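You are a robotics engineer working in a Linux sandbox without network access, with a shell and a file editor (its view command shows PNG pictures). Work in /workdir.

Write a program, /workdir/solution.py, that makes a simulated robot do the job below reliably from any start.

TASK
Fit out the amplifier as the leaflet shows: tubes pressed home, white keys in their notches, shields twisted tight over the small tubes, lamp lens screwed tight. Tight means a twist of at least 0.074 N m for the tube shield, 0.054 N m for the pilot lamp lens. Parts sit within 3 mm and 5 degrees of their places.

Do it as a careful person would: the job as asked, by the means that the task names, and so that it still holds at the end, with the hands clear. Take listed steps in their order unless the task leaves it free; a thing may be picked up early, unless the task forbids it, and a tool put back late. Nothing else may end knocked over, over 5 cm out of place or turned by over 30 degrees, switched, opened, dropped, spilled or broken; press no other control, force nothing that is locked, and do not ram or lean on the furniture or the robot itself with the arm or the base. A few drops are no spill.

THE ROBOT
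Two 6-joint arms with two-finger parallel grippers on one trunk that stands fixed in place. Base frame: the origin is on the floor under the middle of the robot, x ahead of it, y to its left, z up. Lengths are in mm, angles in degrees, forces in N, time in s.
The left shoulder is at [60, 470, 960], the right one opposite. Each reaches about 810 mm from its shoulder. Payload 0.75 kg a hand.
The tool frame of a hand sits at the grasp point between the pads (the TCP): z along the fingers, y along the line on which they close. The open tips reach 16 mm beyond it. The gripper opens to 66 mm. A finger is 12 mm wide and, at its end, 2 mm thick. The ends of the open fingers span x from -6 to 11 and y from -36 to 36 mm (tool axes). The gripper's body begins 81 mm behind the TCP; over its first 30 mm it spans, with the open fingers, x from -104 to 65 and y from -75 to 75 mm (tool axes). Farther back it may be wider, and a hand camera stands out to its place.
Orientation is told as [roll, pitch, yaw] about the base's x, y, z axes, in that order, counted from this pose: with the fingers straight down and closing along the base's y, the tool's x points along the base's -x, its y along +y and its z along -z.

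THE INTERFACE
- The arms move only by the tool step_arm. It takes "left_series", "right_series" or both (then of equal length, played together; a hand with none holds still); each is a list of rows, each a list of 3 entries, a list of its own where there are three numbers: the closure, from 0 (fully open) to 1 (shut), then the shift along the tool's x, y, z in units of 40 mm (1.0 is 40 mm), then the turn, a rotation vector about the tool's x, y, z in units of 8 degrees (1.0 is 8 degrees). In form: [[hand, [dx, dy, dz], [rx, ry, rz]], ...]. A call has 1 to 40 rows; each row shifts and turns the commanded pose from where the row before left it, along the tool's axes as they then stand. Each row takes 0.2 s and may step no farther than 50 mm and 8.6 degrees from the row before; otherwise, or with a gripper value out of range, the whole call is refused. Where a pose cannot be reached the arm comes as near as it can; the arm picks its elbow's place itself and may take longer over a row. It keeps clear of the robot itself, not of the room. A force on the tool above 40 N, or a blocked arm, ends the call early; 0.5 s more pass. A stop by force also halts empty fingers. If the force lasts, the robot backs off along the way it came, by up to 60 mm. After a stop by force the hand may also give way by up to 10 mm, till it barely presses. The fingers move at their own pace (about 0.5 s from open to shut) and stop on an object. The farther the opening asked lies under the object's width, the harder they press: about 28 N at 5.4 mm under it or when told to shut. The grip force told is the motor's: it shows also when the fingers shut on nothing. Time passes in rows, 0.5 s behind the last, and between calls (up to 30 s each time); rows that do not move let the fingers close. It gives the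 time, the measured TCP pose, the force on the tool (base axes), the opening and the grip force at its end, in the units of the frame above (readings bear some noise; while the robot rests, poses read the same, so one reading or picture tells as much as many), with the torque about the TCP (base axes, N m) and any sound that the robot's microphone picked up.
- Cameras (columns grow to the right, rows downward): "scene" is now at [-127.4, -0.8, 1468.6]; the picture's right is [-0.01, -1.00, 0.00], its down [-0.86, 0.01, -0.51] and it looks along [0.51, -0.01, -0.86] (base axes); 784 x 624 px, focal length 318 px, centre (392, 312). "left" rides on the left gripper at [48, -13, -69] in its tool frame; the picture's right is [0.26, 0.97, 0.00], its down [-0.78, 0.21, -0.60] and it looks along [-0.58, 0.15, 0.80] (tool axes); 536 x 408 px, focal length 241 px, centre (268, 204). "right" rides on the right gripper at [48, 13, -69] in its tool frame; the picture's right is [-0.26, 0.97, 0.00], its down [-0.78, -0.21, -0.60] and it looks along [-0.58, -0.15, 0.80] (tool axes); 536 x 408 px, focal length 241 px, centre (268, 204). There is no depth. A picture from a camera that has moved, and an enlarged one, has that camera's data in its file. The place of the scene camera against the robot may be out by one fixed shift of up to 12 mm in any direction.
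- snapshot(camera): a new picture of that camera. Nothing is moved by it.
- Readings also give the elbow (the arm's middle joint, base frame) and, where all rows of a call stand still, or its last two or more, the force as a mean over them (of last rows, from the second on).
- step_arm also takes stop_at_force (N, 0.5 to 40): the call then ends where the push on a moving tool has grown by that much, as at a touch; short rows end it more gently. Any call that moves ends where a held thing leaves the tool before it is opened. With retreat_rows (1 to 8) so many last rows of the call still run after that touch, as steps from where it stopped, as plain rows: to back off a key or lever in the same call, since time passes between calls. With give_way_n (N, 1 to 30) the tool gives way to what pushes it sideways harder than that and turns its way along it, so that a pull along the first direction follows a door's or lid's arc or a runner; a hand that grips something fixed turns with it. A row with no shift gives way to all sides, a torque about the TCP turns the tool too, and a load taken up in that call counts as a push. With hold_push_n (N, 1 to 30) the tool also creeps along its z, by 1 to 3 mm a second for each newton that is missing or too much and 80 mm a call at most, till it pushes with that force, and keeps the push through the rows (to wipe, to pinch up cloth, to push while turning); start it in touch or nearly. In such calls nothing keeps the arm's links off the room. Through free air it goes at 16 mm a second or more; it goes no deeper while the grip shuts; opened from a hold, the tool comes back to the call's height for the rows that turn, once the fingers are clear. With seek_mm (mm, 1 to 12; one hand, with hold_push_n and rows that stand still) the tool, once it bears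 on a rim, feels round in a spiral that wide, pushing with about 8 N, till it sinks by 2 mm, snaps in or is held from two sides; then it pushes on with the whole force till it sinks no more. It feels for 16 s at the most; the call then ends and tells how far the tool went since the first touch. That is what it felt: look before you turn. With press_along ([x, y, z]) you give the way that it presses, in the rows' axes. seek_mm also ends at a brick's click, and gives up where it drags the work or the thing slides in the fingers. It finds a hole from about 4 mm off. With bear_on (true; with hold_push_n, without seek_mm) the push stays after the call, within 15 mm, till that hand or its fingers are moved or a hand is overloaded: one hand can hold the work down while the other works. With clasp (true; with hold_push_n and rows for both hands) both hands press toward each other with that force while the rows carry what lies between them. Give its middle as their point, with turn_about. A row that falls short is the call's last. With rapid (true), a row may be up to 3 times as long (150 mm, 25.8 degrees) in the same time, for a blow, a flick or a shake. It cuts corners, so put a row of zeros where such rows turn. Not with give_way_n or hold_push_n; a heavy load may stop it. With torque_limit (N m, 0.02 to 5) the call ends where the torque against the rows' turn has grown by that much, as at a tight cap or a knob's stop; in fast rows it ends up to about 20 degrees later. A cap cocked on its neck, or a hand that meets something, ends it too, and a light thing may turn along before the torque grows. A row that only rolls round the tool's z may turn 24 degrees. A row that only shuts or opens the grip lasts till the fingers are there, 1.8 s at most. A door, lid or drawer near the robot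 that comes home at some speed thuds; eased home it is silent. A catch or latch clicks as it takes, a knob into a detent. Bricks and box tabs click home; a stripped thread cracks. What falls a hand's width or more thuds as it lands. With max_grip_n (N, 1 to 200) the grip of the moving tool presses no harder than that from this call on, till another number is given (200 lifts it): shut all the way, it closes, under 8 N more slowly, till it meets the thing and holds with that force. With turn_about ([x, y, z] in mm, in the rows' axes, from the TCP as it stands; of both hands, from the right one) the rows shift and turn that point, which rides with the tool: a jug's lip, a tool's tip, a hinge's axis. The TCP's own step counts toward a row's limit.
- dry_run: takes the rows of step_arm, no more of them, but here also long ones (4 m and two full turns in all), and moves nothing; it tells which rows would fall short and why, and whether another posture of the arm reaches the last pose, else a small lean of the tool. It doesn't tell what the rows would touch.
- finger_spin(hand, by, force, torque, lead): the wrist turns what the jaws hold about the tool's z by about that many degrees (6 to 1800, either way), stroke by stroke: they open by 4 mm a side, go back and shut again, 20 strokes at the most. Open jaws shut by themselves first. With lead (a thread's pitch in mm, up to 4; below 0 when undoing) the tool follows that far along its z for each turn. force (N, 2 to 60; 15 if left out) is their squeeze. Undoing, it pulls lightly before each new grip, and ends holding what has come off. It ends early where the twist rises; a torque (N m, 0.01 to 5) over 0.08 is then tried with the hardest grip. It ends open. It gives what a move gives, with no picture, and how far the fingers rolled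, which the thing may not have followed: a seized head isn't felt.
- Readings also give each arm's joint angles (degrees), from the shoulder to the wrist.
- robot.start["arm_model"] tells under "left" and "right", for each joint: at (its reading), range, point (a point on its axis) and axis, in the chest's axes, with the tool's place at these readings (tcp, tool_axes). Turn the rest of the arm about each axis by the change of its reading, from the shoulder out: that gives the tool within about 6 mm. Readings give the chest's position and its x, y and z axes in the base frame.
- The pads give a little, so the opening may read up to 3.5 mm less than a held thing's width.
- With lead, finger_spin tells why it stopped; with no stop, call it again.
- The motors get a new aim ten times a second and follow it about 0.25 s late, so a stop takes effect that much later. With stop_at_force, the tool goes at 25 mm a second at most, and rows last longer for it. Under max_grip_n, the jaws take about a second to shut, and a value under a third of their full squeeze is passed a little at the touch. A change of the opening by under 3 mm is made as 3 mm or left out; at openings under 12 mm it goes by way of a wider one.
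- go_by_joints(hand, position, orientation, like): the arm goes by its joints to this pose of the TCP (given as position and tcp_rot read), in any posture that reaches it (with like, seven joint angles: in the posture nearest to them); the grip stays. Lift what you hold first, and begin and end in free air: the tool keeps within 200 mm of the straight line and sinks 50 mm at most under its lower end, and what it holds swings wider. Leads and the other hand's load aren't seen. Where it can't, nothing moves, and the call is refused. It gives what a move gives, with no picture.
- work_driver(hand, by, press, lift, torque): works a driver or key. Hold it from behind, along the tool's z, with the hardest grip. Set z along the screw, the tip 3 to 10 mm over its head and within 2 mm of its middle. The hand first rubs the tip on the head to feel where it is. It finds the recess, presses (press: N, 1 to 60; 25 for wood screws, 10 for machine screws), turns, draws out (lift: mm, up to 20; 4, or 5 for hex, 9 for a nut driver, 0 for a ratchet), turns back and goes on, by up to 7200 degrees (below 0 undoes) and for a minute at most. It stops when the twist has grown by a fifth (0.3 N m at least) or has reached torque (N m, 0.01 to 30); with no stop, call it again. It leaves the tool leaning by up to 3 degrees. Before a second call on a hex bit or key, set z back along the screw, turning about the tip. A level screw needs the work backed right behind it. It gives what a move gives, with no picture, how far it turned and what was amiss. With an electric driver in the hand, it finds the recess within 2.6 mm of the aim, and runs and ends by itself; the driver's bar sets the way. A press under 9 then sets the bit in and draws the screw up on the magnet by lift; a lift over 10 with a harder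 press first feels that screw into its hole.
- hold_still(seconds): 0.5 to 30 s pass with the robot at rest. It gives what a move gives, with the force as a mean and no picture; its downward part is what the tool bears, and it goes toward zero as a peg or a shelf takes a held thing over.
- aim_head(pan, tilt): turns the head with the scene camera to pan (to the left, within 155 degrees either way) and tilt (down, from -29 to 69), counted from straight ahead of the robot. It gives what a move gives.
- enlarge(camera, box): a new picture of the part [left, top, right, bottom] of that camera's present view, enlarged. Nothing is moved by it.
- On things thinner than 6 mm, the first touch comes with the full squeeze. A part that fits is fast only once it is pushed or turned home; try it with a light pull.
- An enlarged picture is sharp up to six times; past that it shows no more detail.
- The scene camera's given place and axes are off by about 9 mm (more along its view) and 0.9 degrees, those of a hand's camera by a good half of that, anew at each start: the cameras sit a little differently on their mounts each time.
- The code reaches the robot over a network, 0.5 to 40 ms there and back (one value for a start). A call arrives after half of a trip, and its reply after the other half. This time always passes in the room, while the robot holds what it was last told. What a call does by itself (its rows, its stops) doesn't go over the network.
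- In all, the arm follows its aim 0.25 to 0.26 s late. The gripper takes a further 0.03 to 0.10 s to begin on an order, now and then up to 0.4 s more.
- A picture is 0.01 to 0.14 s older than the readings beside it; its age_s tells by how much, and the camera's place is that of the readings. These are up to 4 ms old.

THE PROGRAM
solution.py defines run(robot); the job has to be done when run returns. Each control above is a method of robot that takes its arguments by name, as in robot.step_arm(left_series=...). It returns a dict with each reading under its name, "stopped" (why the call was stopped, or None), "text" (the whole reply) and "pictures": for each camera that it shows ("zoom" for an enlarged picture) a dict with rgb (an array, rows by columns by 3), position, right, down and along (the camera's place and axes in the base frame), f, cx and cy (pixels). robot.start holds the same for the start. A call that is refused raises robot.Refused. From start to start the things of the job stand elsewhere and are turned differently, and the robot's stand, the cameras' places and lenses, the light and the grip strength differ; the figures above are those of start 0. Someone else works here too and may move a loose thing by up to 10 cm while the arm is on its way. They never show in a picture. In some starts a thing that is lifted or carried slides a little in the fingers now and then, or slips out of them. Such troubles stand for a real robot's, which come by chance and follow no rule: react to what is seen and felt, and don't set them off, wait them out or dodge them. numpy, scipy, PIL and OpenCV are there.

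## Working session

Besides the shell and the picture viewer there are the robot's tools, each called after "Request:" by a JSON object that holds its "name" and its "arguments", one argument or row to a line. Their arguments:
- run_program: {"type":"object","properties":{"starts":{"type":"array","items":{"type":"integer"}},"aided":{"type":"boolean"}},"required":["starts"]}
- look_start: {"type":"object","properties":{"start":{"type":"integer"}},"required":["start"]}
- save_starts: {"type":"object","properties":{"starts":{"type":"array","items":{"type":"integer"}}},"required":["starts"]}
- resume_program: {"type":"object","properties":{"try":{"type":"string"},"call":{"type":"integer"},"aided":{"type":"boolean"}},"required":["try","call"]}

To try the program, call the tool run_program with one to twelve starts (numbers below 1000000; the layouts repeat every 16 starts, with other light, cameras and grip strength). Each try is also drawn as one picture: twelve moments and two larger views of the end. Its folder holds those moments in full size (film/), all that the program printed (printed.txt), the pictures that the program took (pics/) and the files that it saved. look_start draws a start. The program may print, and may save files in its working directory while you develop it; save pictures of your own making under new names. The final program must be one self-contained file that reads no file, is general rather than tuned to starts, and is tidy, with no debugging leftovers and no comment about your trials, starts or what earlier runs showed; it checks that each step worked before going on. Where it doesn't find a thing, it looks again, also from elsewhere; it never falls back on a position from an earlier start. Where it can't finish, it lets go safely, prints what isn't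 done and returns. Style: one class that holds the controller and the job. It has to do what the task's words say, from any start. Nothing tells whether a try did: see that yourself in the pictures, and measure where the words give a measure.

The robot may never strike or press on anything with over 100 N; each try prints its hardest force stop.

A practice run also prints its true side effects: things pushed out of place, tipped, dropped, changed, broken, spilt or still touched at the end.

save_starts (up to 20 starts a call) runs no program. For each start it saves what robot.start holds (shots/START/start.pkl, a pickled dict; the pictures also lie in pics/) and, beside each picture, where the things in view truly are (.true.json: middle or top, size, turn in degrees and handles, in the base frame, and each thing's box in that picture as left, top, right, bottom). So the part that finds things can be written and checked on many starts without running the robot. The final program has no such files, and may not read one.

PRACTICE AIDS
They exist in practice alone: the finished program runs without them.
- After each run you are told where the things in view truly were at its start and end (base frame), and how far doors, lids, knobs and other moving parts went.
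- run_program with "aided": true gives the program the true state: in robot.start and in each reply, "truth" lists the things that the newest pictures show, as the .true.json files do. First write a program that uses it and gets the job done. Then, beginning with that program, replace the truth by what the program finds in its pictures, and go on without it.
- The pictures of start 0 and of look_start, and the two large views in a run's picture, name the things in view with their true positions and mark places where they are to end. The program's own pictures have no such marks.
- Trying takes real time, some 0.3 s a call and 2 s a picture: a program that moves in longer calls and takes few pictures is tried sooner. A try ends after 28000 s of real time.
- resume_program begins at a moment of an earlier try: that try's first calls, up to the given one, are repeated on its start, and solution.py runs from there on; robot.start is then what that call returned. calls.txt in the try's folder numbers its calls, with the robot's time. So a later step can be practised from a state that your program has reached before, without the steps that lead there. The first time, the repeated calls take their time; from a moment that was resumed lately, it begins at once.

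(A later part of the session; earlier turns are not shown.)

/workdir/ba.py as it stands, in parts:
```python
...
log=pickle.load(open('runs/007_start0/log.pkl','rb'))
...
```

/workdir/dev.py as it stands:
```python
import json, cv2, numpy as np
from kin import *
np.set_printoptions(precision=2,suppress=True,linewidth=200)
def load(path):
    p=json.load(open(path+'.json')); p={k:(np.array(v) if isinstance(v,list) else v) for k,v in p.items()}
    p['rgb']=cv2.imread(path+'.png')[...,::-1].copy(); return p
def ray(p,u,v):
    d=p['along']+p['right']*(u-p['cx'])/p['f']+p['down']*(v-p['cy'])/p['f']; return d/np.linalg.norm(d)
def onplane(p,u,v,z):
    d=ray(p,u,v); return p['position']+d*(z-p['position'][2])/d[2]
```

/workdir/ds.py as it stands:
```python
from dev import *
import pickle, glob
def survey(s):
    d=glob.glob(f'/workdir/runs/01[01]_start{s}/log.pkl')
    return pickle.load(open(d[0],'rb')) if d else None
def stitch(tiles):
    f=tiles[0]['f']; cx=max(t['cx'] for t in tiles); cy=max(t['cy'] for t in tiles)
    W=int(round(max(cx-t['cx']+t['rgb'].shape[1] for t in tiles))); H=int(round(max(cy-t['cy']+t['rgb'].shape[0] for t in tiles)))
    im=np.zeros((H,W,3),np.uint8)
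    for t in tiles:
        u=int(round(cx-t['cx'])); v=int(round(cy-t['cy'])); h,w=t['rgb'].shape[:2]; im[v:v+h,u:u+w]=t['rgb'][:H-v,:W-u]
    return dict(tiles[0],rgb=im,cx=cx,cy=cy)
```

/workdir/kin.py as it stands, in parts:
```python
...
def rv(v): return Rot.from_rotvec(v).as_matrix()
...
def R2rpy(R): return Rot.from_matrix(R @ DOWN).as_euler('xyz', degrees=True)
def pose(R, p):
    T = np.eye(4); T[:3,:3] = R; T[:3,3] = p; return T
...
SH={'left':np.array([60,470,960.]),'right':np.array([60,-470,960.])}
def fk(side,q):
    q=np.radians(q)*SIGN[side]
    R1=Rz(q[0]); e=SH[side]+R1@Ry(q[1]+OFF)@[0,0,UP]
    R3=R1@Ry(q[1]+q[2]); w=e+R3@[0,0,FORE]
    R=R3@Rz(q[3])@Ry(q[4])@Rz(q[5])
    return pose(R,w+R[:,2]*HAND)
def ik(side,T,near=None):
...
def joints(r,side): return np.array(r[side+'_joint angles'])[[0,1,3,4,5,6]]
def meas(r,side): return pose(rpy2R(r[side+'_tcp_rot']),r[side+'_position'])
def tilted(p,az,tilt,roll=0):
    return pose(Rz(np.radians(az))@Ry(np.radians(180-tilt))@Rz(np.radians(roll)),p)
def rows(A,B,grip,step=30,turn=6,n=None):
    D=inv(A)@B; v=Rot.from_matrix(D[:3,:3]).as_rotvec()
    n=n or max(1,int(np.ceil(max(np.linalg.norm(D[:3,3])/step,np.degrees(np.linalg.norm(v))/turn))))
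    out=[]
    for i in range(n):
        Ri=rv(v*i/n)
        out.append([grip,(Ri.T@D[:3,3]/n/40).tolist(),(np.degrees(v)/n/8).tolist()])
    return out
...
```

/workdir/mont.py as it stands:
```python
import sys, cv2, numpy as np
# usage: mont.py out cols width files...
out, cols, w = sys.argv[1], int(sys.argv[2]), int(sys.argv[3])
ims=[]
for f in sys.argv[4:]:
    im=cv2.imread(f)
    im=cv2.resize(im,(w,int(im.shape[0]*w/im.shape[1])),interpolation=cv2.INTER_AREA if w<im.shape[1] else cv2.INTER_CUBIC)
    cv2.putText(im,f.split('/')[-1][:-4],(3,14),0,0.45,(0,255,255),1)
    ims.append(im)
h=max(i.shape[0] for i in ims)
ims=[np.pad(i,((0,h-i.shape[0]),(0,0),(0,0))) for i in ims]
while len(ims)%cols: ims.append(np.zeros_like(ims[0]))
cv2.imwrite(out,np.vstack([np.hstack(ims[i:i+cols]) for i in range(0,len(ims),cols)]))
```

View /workdir/tmp/all0.png

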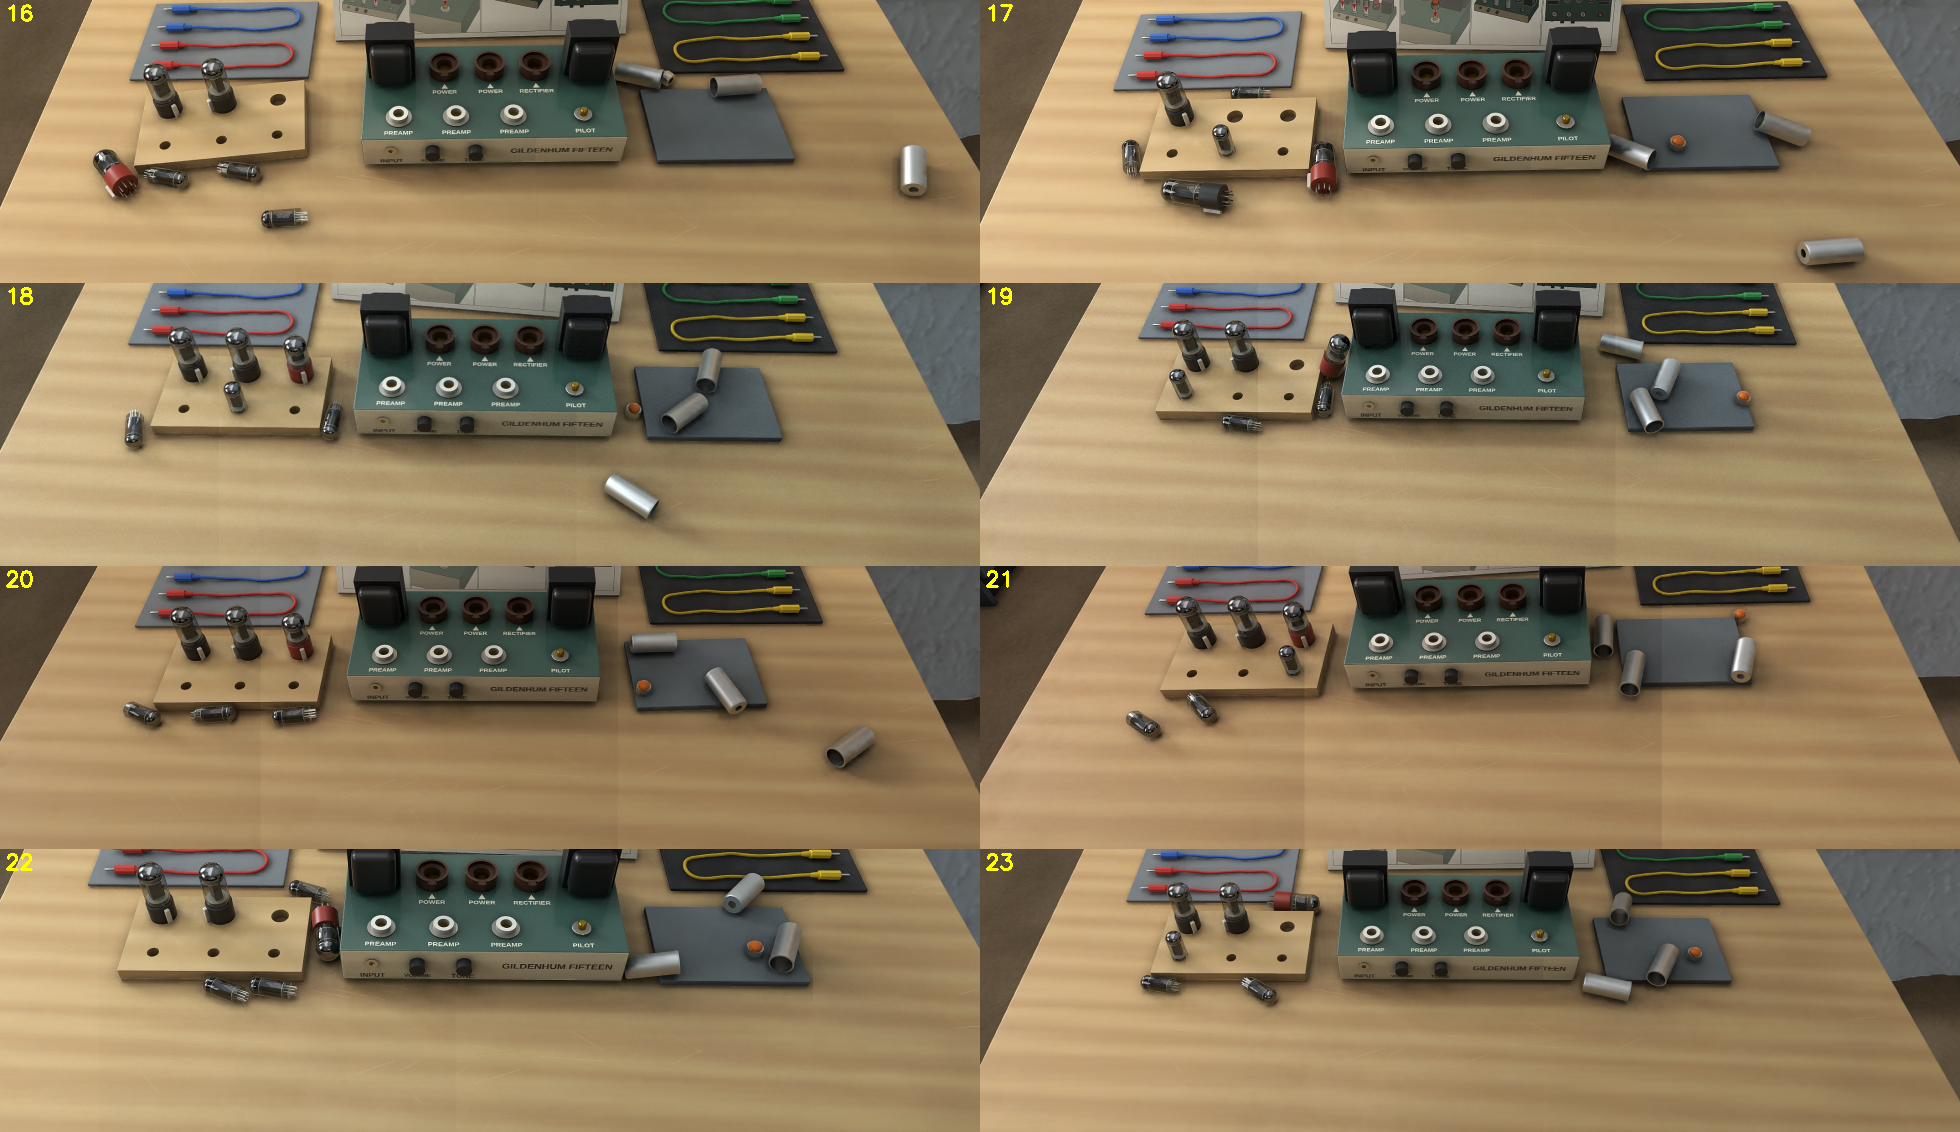

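View /workdir/tmp/all1.png

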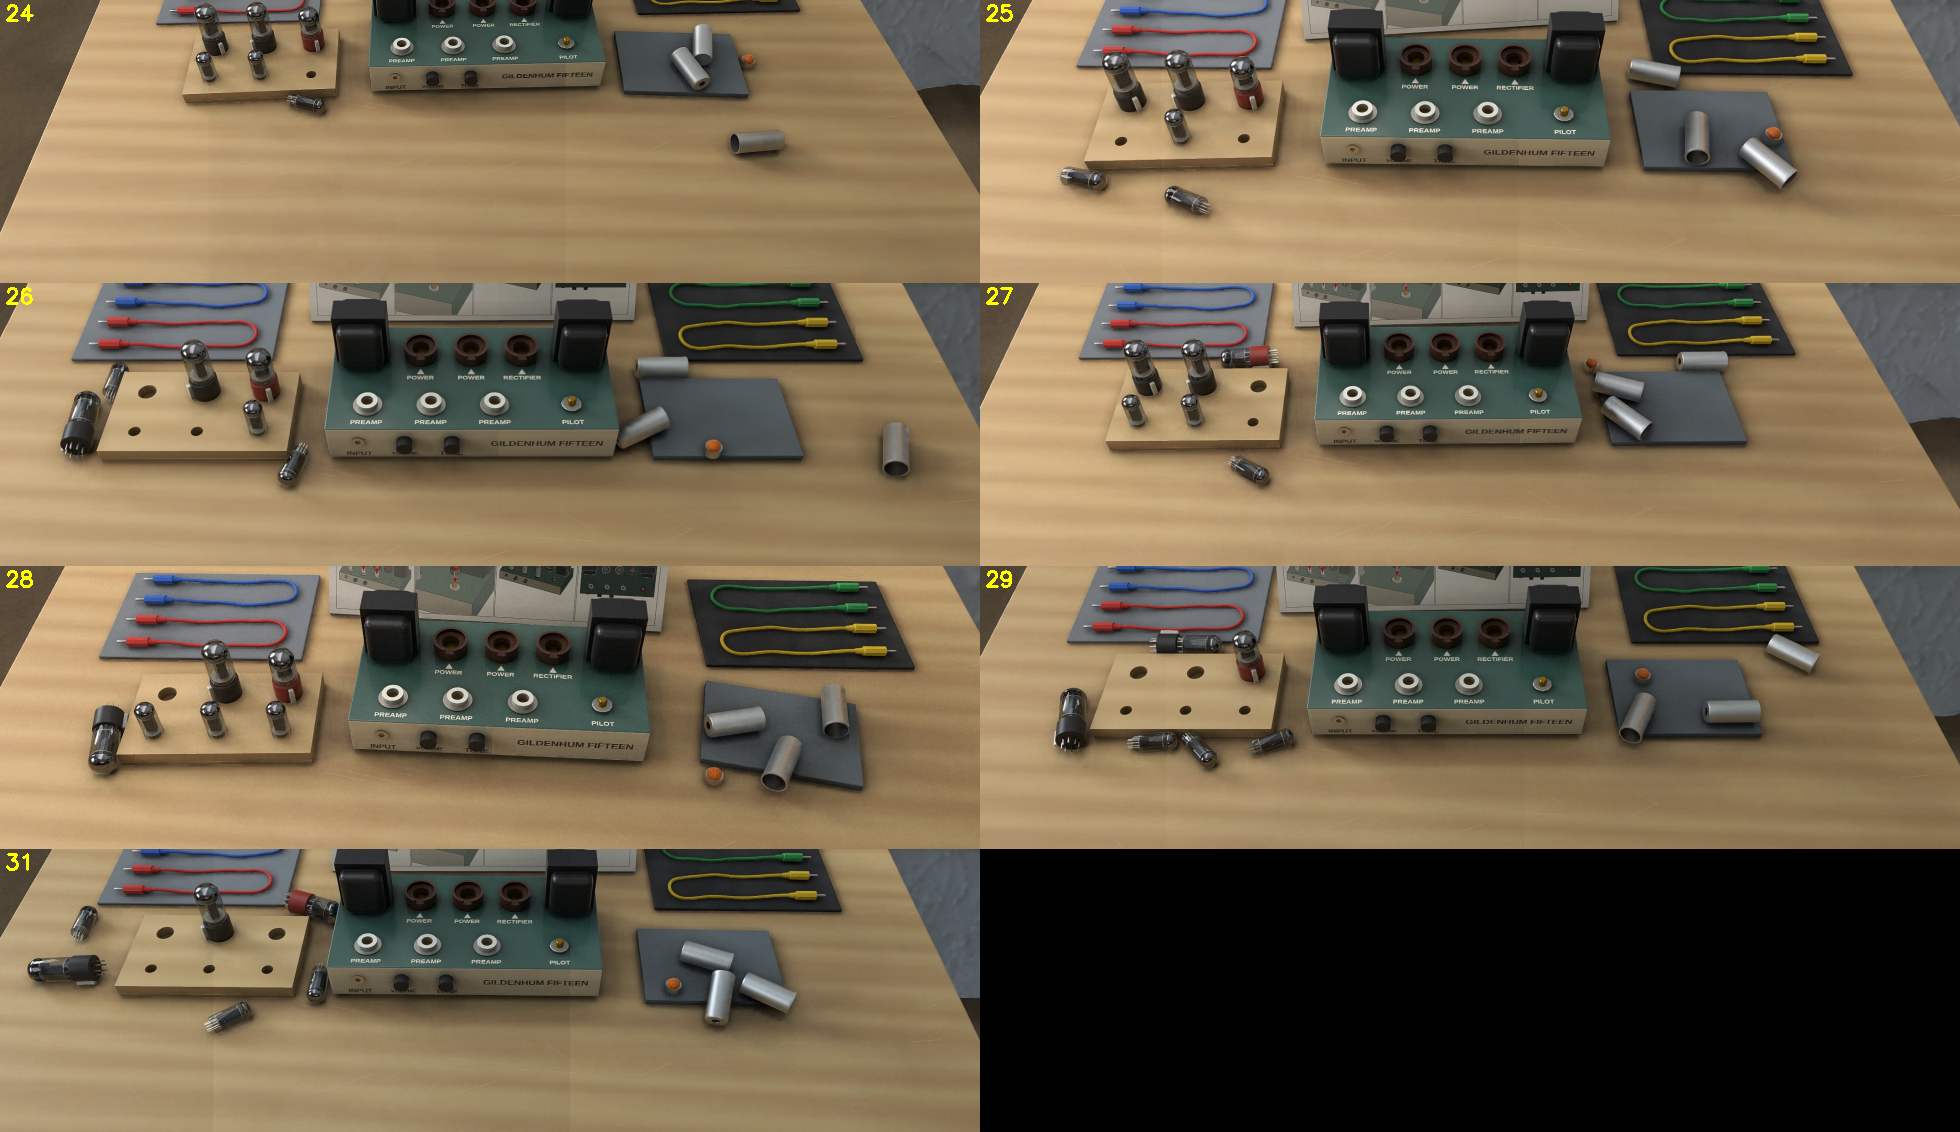

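```bash
cd /workdir && python -c "
from ds import *
L=pickle.load(open('runs/007_start0/log.pkl','rb'))
print([(i,l[0],round(l[1]['f'])) for i,l in enumerate(L)])
ims=[cv2.putText(L[i][1]['rgb'][...,::-1].copy(),str(i),(5,20),0,0.7,(0,255,255),2) for i in range(32,46)]
ims=ims[1::2]+ims[0:4:2]
cv2.imwrite('tmp/m.png',np.vstack([np.hstack(ims[3*i:3*i+3]) for i in range(3)]))
"
```

```text
[(0, 'scene', 318), (1, 'scene', 1589), (2, 'holder', 1906), (3, 'board', 1906), (4, 'left', 241), (5, 'leftz', 482), (6, 'left', 241), (7, 'leftz', 482), (8, 'left', 241), (9, 'leftz', 482), (10, 'left', 241), (11, 'leftz', 482), (12, 'left', 241), (13, 'leftz', 482), (14, 'left', 241), (15, 'leftz', 482), (16, 'left', 241), (17, 'leftz', 482), (18, 'right', 241), (19, 'rightz', 482), (20, 'right', 241), (21, 'rightz', 482), (22, 'right', 241), (23, 'rightz', 482), (24, 'right', 241), (25, 'rightz', 482), (26, 'right', 241), (27, 'rightz', 482), (28, 'right', 241), (29, 'rightz', 482), (30, 'right', 241), (31, 'rightz', 482), (32, 'part', 241), (33, 'partz', 530), (34, 'part', 241), (35, 'partz', 530), (36, 'part', 241), (37, 'partz', 530), (38, 'part', 241), (39, 'partz', 530), (40, 'part', 241), (41, 'partz', 530), (42, 'part', 241), (43, 'partz', 530), (44, 'part', 241), (45, 'partz', 530)]
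```

View /workdir/tmp/m.png

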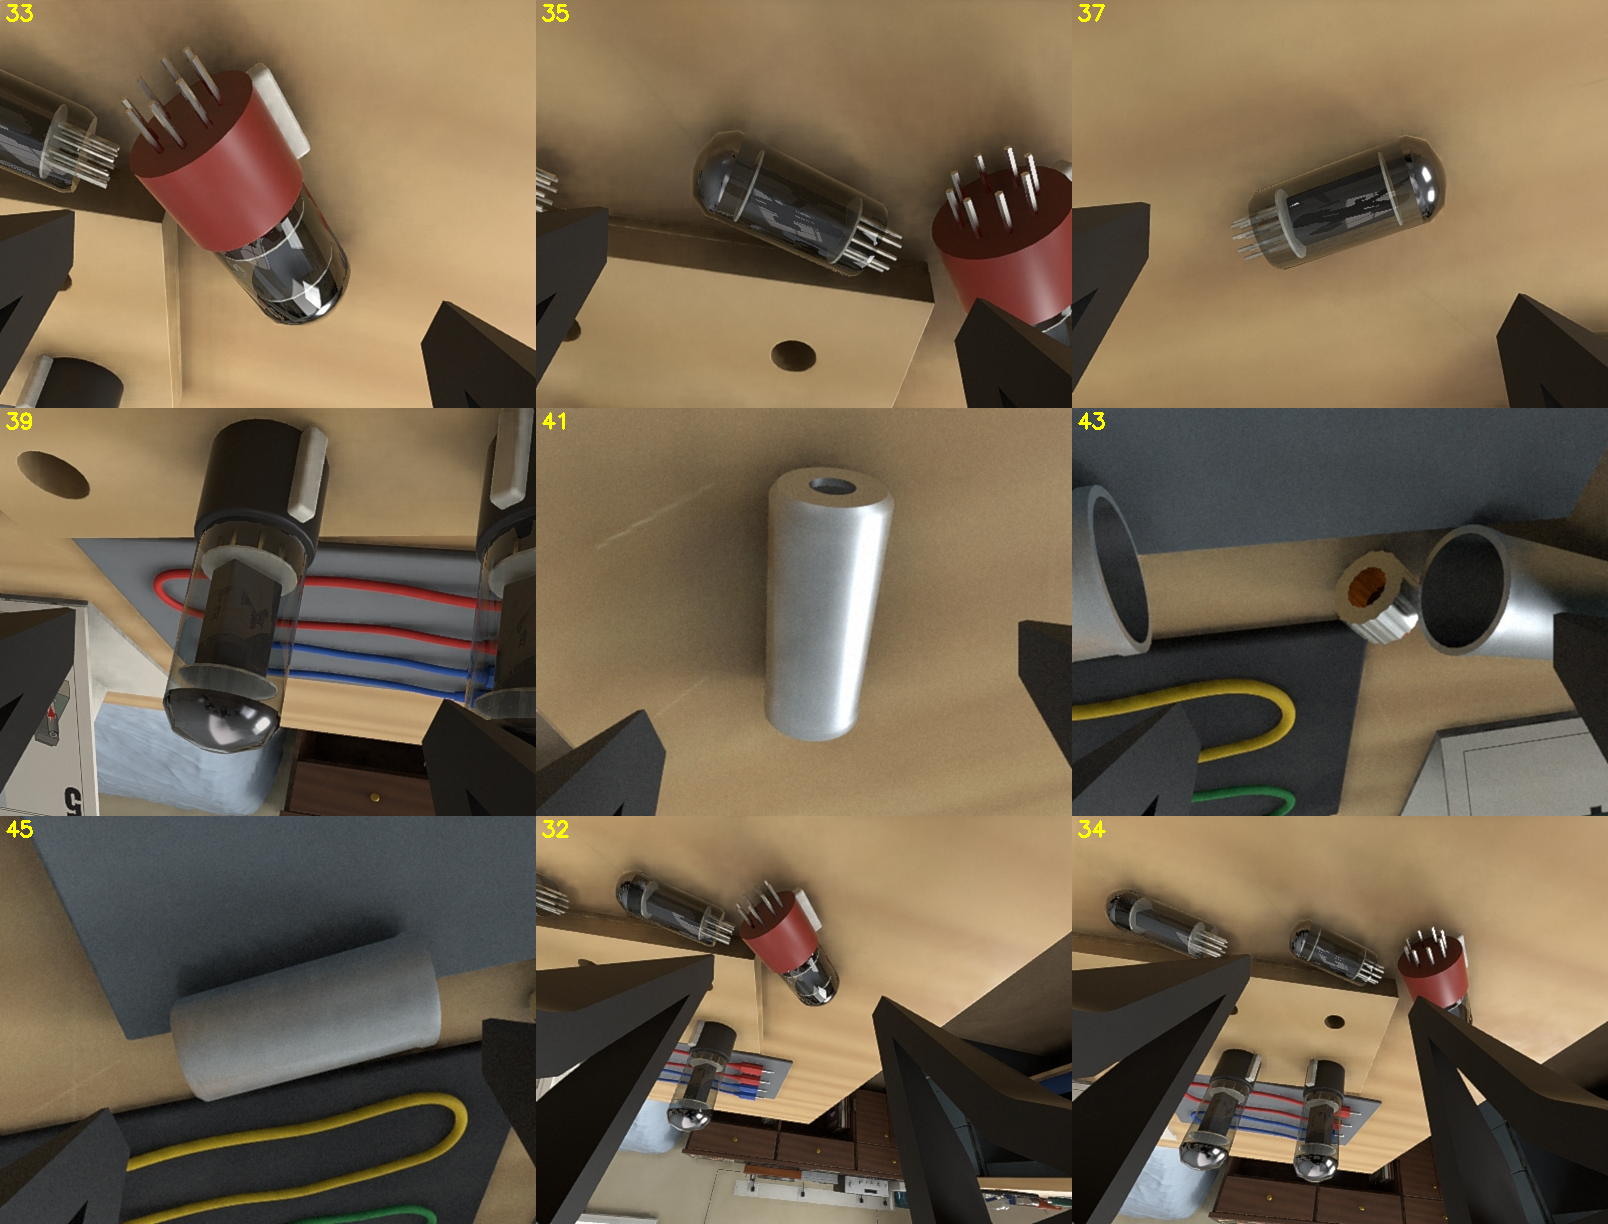

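```bash
cd /workdir && cat > mot.py <<'EOF'
import numpy as np
from kin import *
HALF=np.array([0.18,0.55,0.47,0.17,0.3,0.2])
STIFF=np.array([300,250,400,60,110,30.])
def jac(h,q):
    T=fk(h,q); J=np.zeros((6,6))
    for i in range(6):
        d=np.zeros(6); d[i]=1e-3; U=fk(h,q+d)
        J[:3,i]=(U[:3,3]-T[:3,3])/1e-3
        J[3:,i]=np.degrees(Rot.from_matrix(U[:3,:3]@T[:3,:3].T).as_rotvec())/1e-3
    return J
def diff(A,B):
    return np.r_[B[:3,3]-A[:3,3],np.degrees(Rot.from_matrix(B[:3,:3]@A[:3,:3].T).as_rotvec())]
def moved(T,x):
    return pose(rv(np.radians(x[3:]))@T[:3,:3],T[:3,3]+x[:3])
def play(h,q):
    T=fk(h,q); r=(np.hypot(*(T[:3,3]-SH[h])[:2])+np.hypot(*(T[:3,3]-T[:3,2]*HAND-SH[h])[:2]))/2
    return np.array([0,-0.00275*r,-0.45,0,0,0]), HALF+[0,0.0012*r,0,0,0,0]
class Arm:
    def __init__(s,robot):
        s.robot=robot; s.now=dict(robot.start); s.cmd={}; s.grip={'left':0.,'right':0.}; s.log=[]
    def call(s,name,**kw):
        r=getattr(s.robot,name)(**kw); s.now.update({k:v for k,v in r.items() if k not in('pictures',)}); return r
    def T(s,h): return meas(s.now,h)
    def q(s,h):
        q=ik(h,s.T(h),joints(s.now,h)); return joints(s.now,h) if q is None else q
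    def swing(s,h,q):
        c,_=play(h,q); T=fk(h,q+c); qq=q+c
        r=s.call('go_by_joints',hand=h,position=T[:3,3].tolist(),orientation=R2rpy(T[:3,:3]).tolist(),like=[*qq[:2],0,*qq[2:]])
        s.cmd[h]=T; return r
    def send(s,h,qs,**kw):
        out=[]
        for q in qs:
            T=fk(h,q); out+=rows(s.cmd[h],T,s.grip[h],step=48,turn=8.3); s.cmd[h]=T
        for i in range(0,len(out),40):
            r=s.call('step_arm',**{h+'_series':out[i:i+40]},**kw)
            if r['stopped']: print('STOP',r['stopped']); break
        s.log.append((h,qs[-1],s.q(h),{k:v for k,v in s.now.items() if k.startswith(h) or k=='t'}))
        return r
    def glide(s,h,goal,step=20,turn=5,force=None,hold=1,relax=True):
        A=s.T(h); q=s.q(h); d=diff(A,goal)
        n=max(1,int(np.ceil(max(np.linalg.norm(d[:3])/step,np.linalg.norm(d[3:])/turn))))
        qs=[]
        for i in range(1,n+1):
            p=ik(h,moved(A,d*i/n),q); c,w=play(h,p)
            dq=p-q; lead=w*np.clip(dq/0.02,-1,1); q=p
            if force is not None: c=c+np.degrees(jac(h,p)[:3].T@force*180/np.pi/1000/STIFF)
            qs.append(p+c+lead)
        qs+=[qs[-1]]*hold
        if relax: qs.append(p+c)
        return s.send(h,qs)
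EOF
cat > solution.py <<'EOF'
import numpy as np, sys, pickle
sys.path.insert(0,'/workdir')
from mot import *
np.set_printoptions(precision=2,suppress=True,linewidth=200)
def run(robot):
    a=Arm(robot); rng=np.random.default_rng(0)
    a.swing('right',ik('right',tilted([300,-720,1020],0,0)))
    h='left'
    for P,az,tl,ro in (([500,100,950],-10,60,180),([450,300,900],-20,20,0)):
        T=tilted(P,az,tl,ro); q=ik(h,T); print(q)
        a.swing(h,q); print('swing',diff(T,a.T(h)),a.q(h)-q)
        for hold in (0,1,3):
          for sz in (20,5,1.5):
            for k in range(2):
                d=rng.normal(size=3); d*=sz/np.linalg.norm(d)
                G=moved(a.T(h),np.r_[d,rng.normal(size=3)*sz/10]); q0=a.q(h); qg=ik(h,G,q0)
                a.glide(h,G,hold=hold); e1=diff(G,a.T(h)); eq=(a.q(h)-qg)*np.sign(qg-q0)
                a.glide(h,G,hold=hold); e2=diff(G,a.T(h))
                print(hold,sz,e1[:3],eq,e2[:3])
        t0=a.T(h); a.call('hold_still',seconds=10); print('creep',diff(t0,a.T(h)))
    pickle.dump(a.log,open('log.pkl','wb'))
EOF
```

```text
(no output)
```

Request:
{"name": "run_program", "arguments": {
  "starts": [28],
  "aided": true
}}

```text
start 28: the program ran to its end; ended at 117 s after 77 calls; force stops 0; side effects: none; picture: runs/012_start28/film.png
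truly, at the start (base frame, mm): amplifier chassis middle [530.0, -10.0, 801.0], turned -92.0 degrees; power tube middle [465.0, 422.0, 755.0], turned -90.0 degrees; power tube middle [529.0, 303.0, 793.0], turned -143.0 degrees; rectifier tube middle [530.0, 231.0, 787.0], turned -63.0 degrees; small glass tube middle [468.0, 370.0, 779.0], turned -88.0 degrees; small glass tube middle [470.0, 300.0, 779.0], turned -88.0 degrees; small glass tube middle [472.0, 230.0, 779.0], turned -88.0 degrees; tube shield middle [439.0, -310.0, 763.0], turned 60.0 degrees; tube shield middle [515.0, -384.0, 763.0], turned 73.0 degrees; tube shield middle [495.0, -269.0, 763.0], turned -170.0 degrees; pilot lamp lens middle [431.0, -239.0, 749.0], turned -132.0 degrees; tube holder middle [502.0, 301.0, 749.0], turned -88.0 degrees; shield board middle [496.0, -324.0, 744.0], turned -102.0 degrees
truly, at the end (base frame, mm): amplifier chassis middle [530.0, -10.0, 801.0], turned -92.0 degrees; power tube middle [465.0, 422.0, 755.0], turned -90.0 degrees; power tube middle [529.0, 303.0, 793.0], turned -143.0 degrees; rectifier tube middle [530.0, 231.0, 787.0], turned -63.0 degrees; small glass tube middle [468.0, 370.0, 779.0], turned -88.0 degrees; small glass tube middle [470.0, 300.0, 779.0], turned -88.0 degrees; small glass tube middle [472.0, 230.0, 779.0], turned -88.0 degrees; tube shield middle [439.0, -310.0, 763.0], turned 60.0 degrees; tube shield middle [515.0, -384.0, 763.0], turned 73.0 degrees; tube shield middle [495.0, -269.0, 763.0], turned -170.0 degrees; pilot lamp lens middle [431.0, -239.0, 749.0], turned -132.0 degrees; tube holder middle [502.0, 301.0, 749.0], turned -88.0 degrees; red patch lead middle [642.0, 330.0, 748.0]; grey cable mat middle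 [680.0, 355.0, 742.0], turned -90.0 degrees; blue patch lead middle [719.0, 330.0, 748.0]; blue plug middle [699.0, 436.0, 751.0], turned 0.0 degrees
] [-1.55 -0.3  -1.85]
1 5 [ 0.11 -1.11  1.01] [-0.03 -0.01  0.23  0.22  0.08  0.04] [ 0.61  0.79 -0.29]
1 5 [ 0.95 -0.9  -0.62] [ 0.01 -0.32 -0.4  -0.11  0.13  0.11] [0.45 0.1  0.88]
1 1.5 [-1.09 -0.58  1.08] [0.11 0.16 0.1  0.58 0.1  0.2 ] [-1.29  0.22 -1.42]
1 1.5 [-0.7  -0.42  0.06] [-0.07  0.05 -0.04 -0.34 -0.03 -0.27] [ 0.5   1.38 -0.94]
3 20 [ 0.45  1.39 -1.09] [ 0.21 -0.04  0.05  0.86 -0.12 -0.81] [-0.25  0.99 -0.89]
3 20 [ 0.81 -0.61  1.13] [ 0.04 -0.07 -0.32 -0.24  0.02 -0.07] [-0.59 -0.21  1.03]
3 5 [-0.35 -0.25  1.81] [0.06 0.18 0.09 0.33 0.   0.48] [-0.05  0.25 -0.49]
3 5 [0.67 0.15 0.81] [ 0.13  0.06 -0.11 -0.23  0.22  0.03] [-0.23  0.45 -1.09]
3 1.5 [ 0.24  0.3  -1.53] [-0.07  0.13  0.1  -0.47 -0.03 -0.47] [ 0.04  0.6  -0.73]
3 1.5 [ 0.18 -0.44 -0.74] [-0.02  0.09  0.05  0.05 -0.13  0.16] [ 0.18 -0.04  0.16]
creep [-0.4  -0.2   0.6  -0.01 -0.11 -0.09]
[ 24.23   8.49 113.78  -2.36  37.8    5.84]
swing [ 1.4  -1.6  -4.1   0.53  0.34 -0.36] [ 0.25  0.95 -0.55 -0.45  0.13  0.13]
0 20 [ 1.9  -0.08 -0.16] [ 0.   -0.34 -0.45  0.35 -0.21  0.26] [ 1.4  -0.78  0.04]
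0 20 [0.28 0.75 4.4 ] [-0.03 -0.58  0.07  0.19  0.32  0.3 ] [ 0.28 -0.05  2.4 ]
0 5 [-0.8  -0.85  0.07] [-0.14 -0.03 -0.    0.04 -0.12  0.01] [0.3  0.55 0.27]
0 5 [ 1.78 -0.73 -2.17] [-0.08 -0.54 -0.29  0.19  0.23 -0.34] [ 1.18 -0.13 -2.07]
0 1.5 [0.11 0.15 1.32] [ 0.06 -0.15  0.07 -0.12  0.15  0.39] [-0.09  0.25  1.22]
0 1.5 [ 0.92 -0.19 -0.19] [ 0.05 -0.15 -0.14  0.25 -0.05  0.19] [ 0.22  0.21 -0.39]
1 20 [0.74 0.16 0.89] [ 0.03  0.06 -0.31  0.27 -0.41  0.25] [ 0.64 -0.94  1.29]
1 20 [ 0.01 -0.25  0.95] [-0.17 -0.07 -0.14 -0.49 -0.29 -0.59] [0.01 0.75 0.15]
1 5 [-0.22  0.43  0.13] [-0.02 -0.05  0.03 -0.26 -0.08 -0.34] [ 1.18 -0.07  0.13]
1 5 [ 0.19 -0.08  0.44] [ 0.   -0.    0.13 -0.01  0.2   0.05] [ 0.49 -0.18  0.64]
1 1.5 [0.46 1.06 0.96] [ 0.21 -0.13  0.03  0.22  0.12  0.37] [-0.74  0.06  0.16]
1 1.5 [ 0.53 -0.16  0.58] [ 0.06 -0.01 -0.11  0.27 -0.05  0.49] [-1.27  0.44 -0.52]
3 20 [ 1.63 -1.4   1.91] [ 0.03 -0.01  0.39 -0.13  0.12  0.11] [ 0.63 -0.4   0.71]
3 20 [0.91 0.4  0.74] [-0.    0.05 -0.04 -0.5   0.1  -0.52] [-0.29  1.1  -1.16]
3 5 [-0.53  0.43 -0.74] [ 0.05  0.03 -0.11  0.35  0.01  0.23] [1.87 0.53 2.66]
3 5 [0.45 0.78 1.31] [ 0.06  0.19 -0.01  0.32 -0.08  0.35] [0.15 0.08 0.21]
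3 1.5 [0.23 0.85 0.54] [ 0.09 -0.11 -0.04 -0.13 -0.01 -0.13] [0.03 0.55 0.54]
3 1.5 [ 0.12  0.48 -0.12] [ 0.04 -0.    0.03  0.16  0.02  0.08] [ 1.22 -0.62  1.38]
creep [-0.8  0.4 -0.4  0.   0.   0. ]
```

```bash
cd /workdir && ls runs/006_start0/pics | head -40; cat runs/006_start0/calls.txt | cut -c1-200; cat runs/006_start0/printed.txt | cut -c1-300 | head -30; python mont.py tmp/m.png 2 784 runs/006_start0/pics/00[4578]*.png
```

```text
000_left.json
000_left.png
000_right.json
000_right.png
000_scene.json
000_scene.png
004_zoom.json
004_zoom.png
005_zoom.json
005_zoom.png
007_zoom.json
007_zoom.png
008_zoom.json
008_zoom.png
010_zoom.json
010_zoom.png
011_right.json
011_right.png
013_right.json
013_right.png
016_zoom.json
016_zoom.png
017_zoom.json
017_zoom.png
019_zoom.json
019_zoom.png
023_left.json
023_left.png
024_zoom.json
024_zoom.png
027_left.json
027_left.png
028_zoom.json
028_zoom.png
032_left.json
032_left.png
033_zoom.json
033_zoom.png
1 2.3 s go_by_joints
2 6.5 s go_by_joints
3 6.5 s enlarge
4 6.5 s enlarge
5 8.4 s go_by_joints
6 8.4 s enlarge
7 8.5 s enlarge
8 9.6 s step_arm
9 9.6 s enlarge
10 9.7 s snapshot
11 10.8 s step_arm
12 10.8 s snapshot
13 13.9 s go_by_joints
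14 13.9 s enlarge
15 13.9 s enlarge
16 17.6 s go_by_joints
17 17.6 s enlarge
18 19.8 s go_by_joints
19 20.8 s hold_still
20 20.8 s snapshot
21 20.8 s enlarge
22 22.5 s go_by_joints
23 23.5 s hold_still
24 23.5 s snapshot
25 23.5 s enlarge
26 25.5 s go_by_joints
27 26.6 s hold_still
28 26.6 s snapshot
29 26.6 s enlarge
0 grip0 None real 4.3
1 tip0 None real 4.8
2 grip1 None real 6.2
3 tip1 None real 6.6
4 shut None real 7.6
5 shutown None real 8.0
6 openown None real 8.8
7 grip2 None real 11.3
8 tip2 None real 11.7
9 scene None real 14.4
10 left None real 16.8
11 leftz None real 17.1
12 left None real 18.9
13 leftz None real 19.2
14 left None real 21.4
15 leftz None real 21.8
Traceback (most recent call last):
  File "solution.py", line 29, in run
    go(h,tilted(p,az,tl)); robot.hold_still(seconds=0.5)
    ~~^^^^^^^^^^^^^^^^^^^
  File "solution.py", line 8, in go
    r=robot.go_by_joints(hand=h, position=T[:3,3].tolist(), orientation=R2rpy(T[:3,:3]).tolist()); return r
```

View /workdir/tmp/m.png

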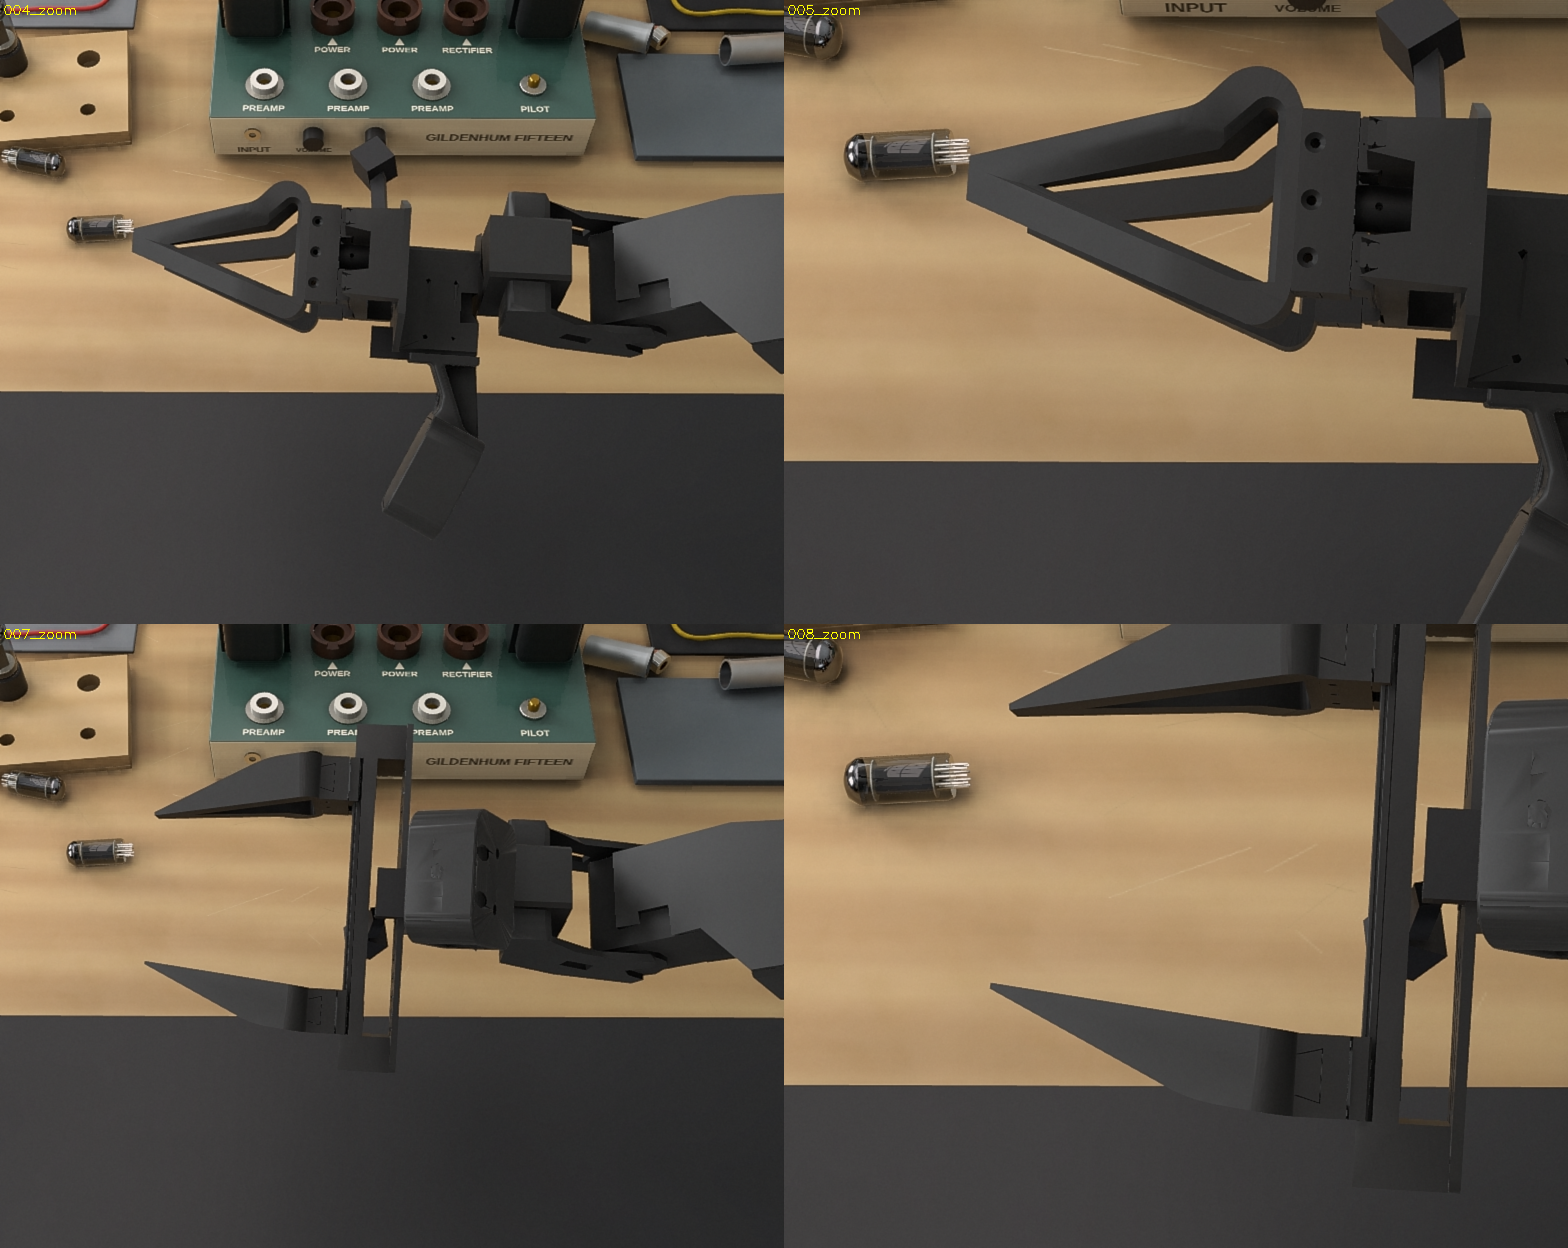

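```bash
cd /workdir && cat ba2.py | head -120; python -c "
from ds import *
L=pickle.load(open('runs/007_start0/log.pkl','rb'))
ims=[cv2.putText(L[i][1]['rgb'][::-1,::-1,::-1].copy(),str(i),(5,20),0,0.7,(0,255,255),2) for i in (5,9,13,17,19,23,27,31,4)]
cv2.imwrite('tmp/m.png',np.vstack([np.hstack(ims[3*i:3*i+3]) for i in range(3)]))
"
```

```text
from ba import *
import __main__; __main__.V=V
vs=pickle.load(open('tmp/vs.pkl','rb'))
vs=[v for v in vs if v.i in (1,4,5,6,7,8,9,10,11,14,15,18,19,20,21,22,23,24,25)]
grp={};
for v in vs:
    v.g=grp.setdefault(v.i//2,len(grp)); v.c=0 if v.i==1 else 1 if v.i<18 else 2
G=len(grp); P=dict(P0); P['tx0']=3; P['tx1']=11;P['bh']=9
lead={}
for v in vs: lead.setdefault(v.g,v); v.R,v.t=lead[v.g].R,lead[v.g].t
K=np.zeros((3,2))
for reach in (6,5,4,4,3,3,2,2,2):
    E=[]
    for v in vs:
        X,T,m=model(P,v.t); E.append(find(v,X,T,m,reach if v.p['f']>300 else max(2,reach//2+1)))
    def f(x):
        Q=dict(zip(names,x[:len(names)])); kk=x[len(names):len(names)+6].reshape(3,2)/100; y=x[len(names)+6:].reshape(G,6)
        X=model(Q,vs[0].t)[0]
        return np.concatenate([((v.pr(X[ok],v.R@rv(y[v.g,:3]/200),v.t+y[v.g,3:],1+kk[v.c,0],kk[v.c,1])-e[ok])*n[ok]).sum(1) for v,(e,n,ok) in zip(vs,E)]+[kk[0]*100])
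    s=least_squares(f,np.r_[[P[n] for n in names],K.ravel(),np.zeros(G*6)],loss='cauchy',f_scale=reach/5,max_nfev=12)
    P=dict(zip(names,s.x[:len(names)])); K=s.x[len(names):len(names)+6].reshape(3,2); y=s.x[len(names)+6:].reshape(G,6)
    for v in vs: v.R=v.R@rv(y[v.g,:3]/200); v.t=v.t+y[v.g,3:]; v.k=1+K[v.c,0]/100; v.d=K[v.c,1]/100
    print(reach,np.median(np.abs(s.fun)),K.ravel())
print({k:round(float(x),2) for k,x in P.items()})
for v in lead.values(): print(v.i,np.degrees(Rot.from_matrix(v.R@v.R0.T).as_rotvec()),v.t-v.t0)
pickle.dump((P,vs),open('tmp/vs2.pkl','wb'))
cv2.imwrite('tmp/m.png',np.hstack([draw(vs[4],P),draw(vs[2],P)])[::1,:][:700,200:1900])
```

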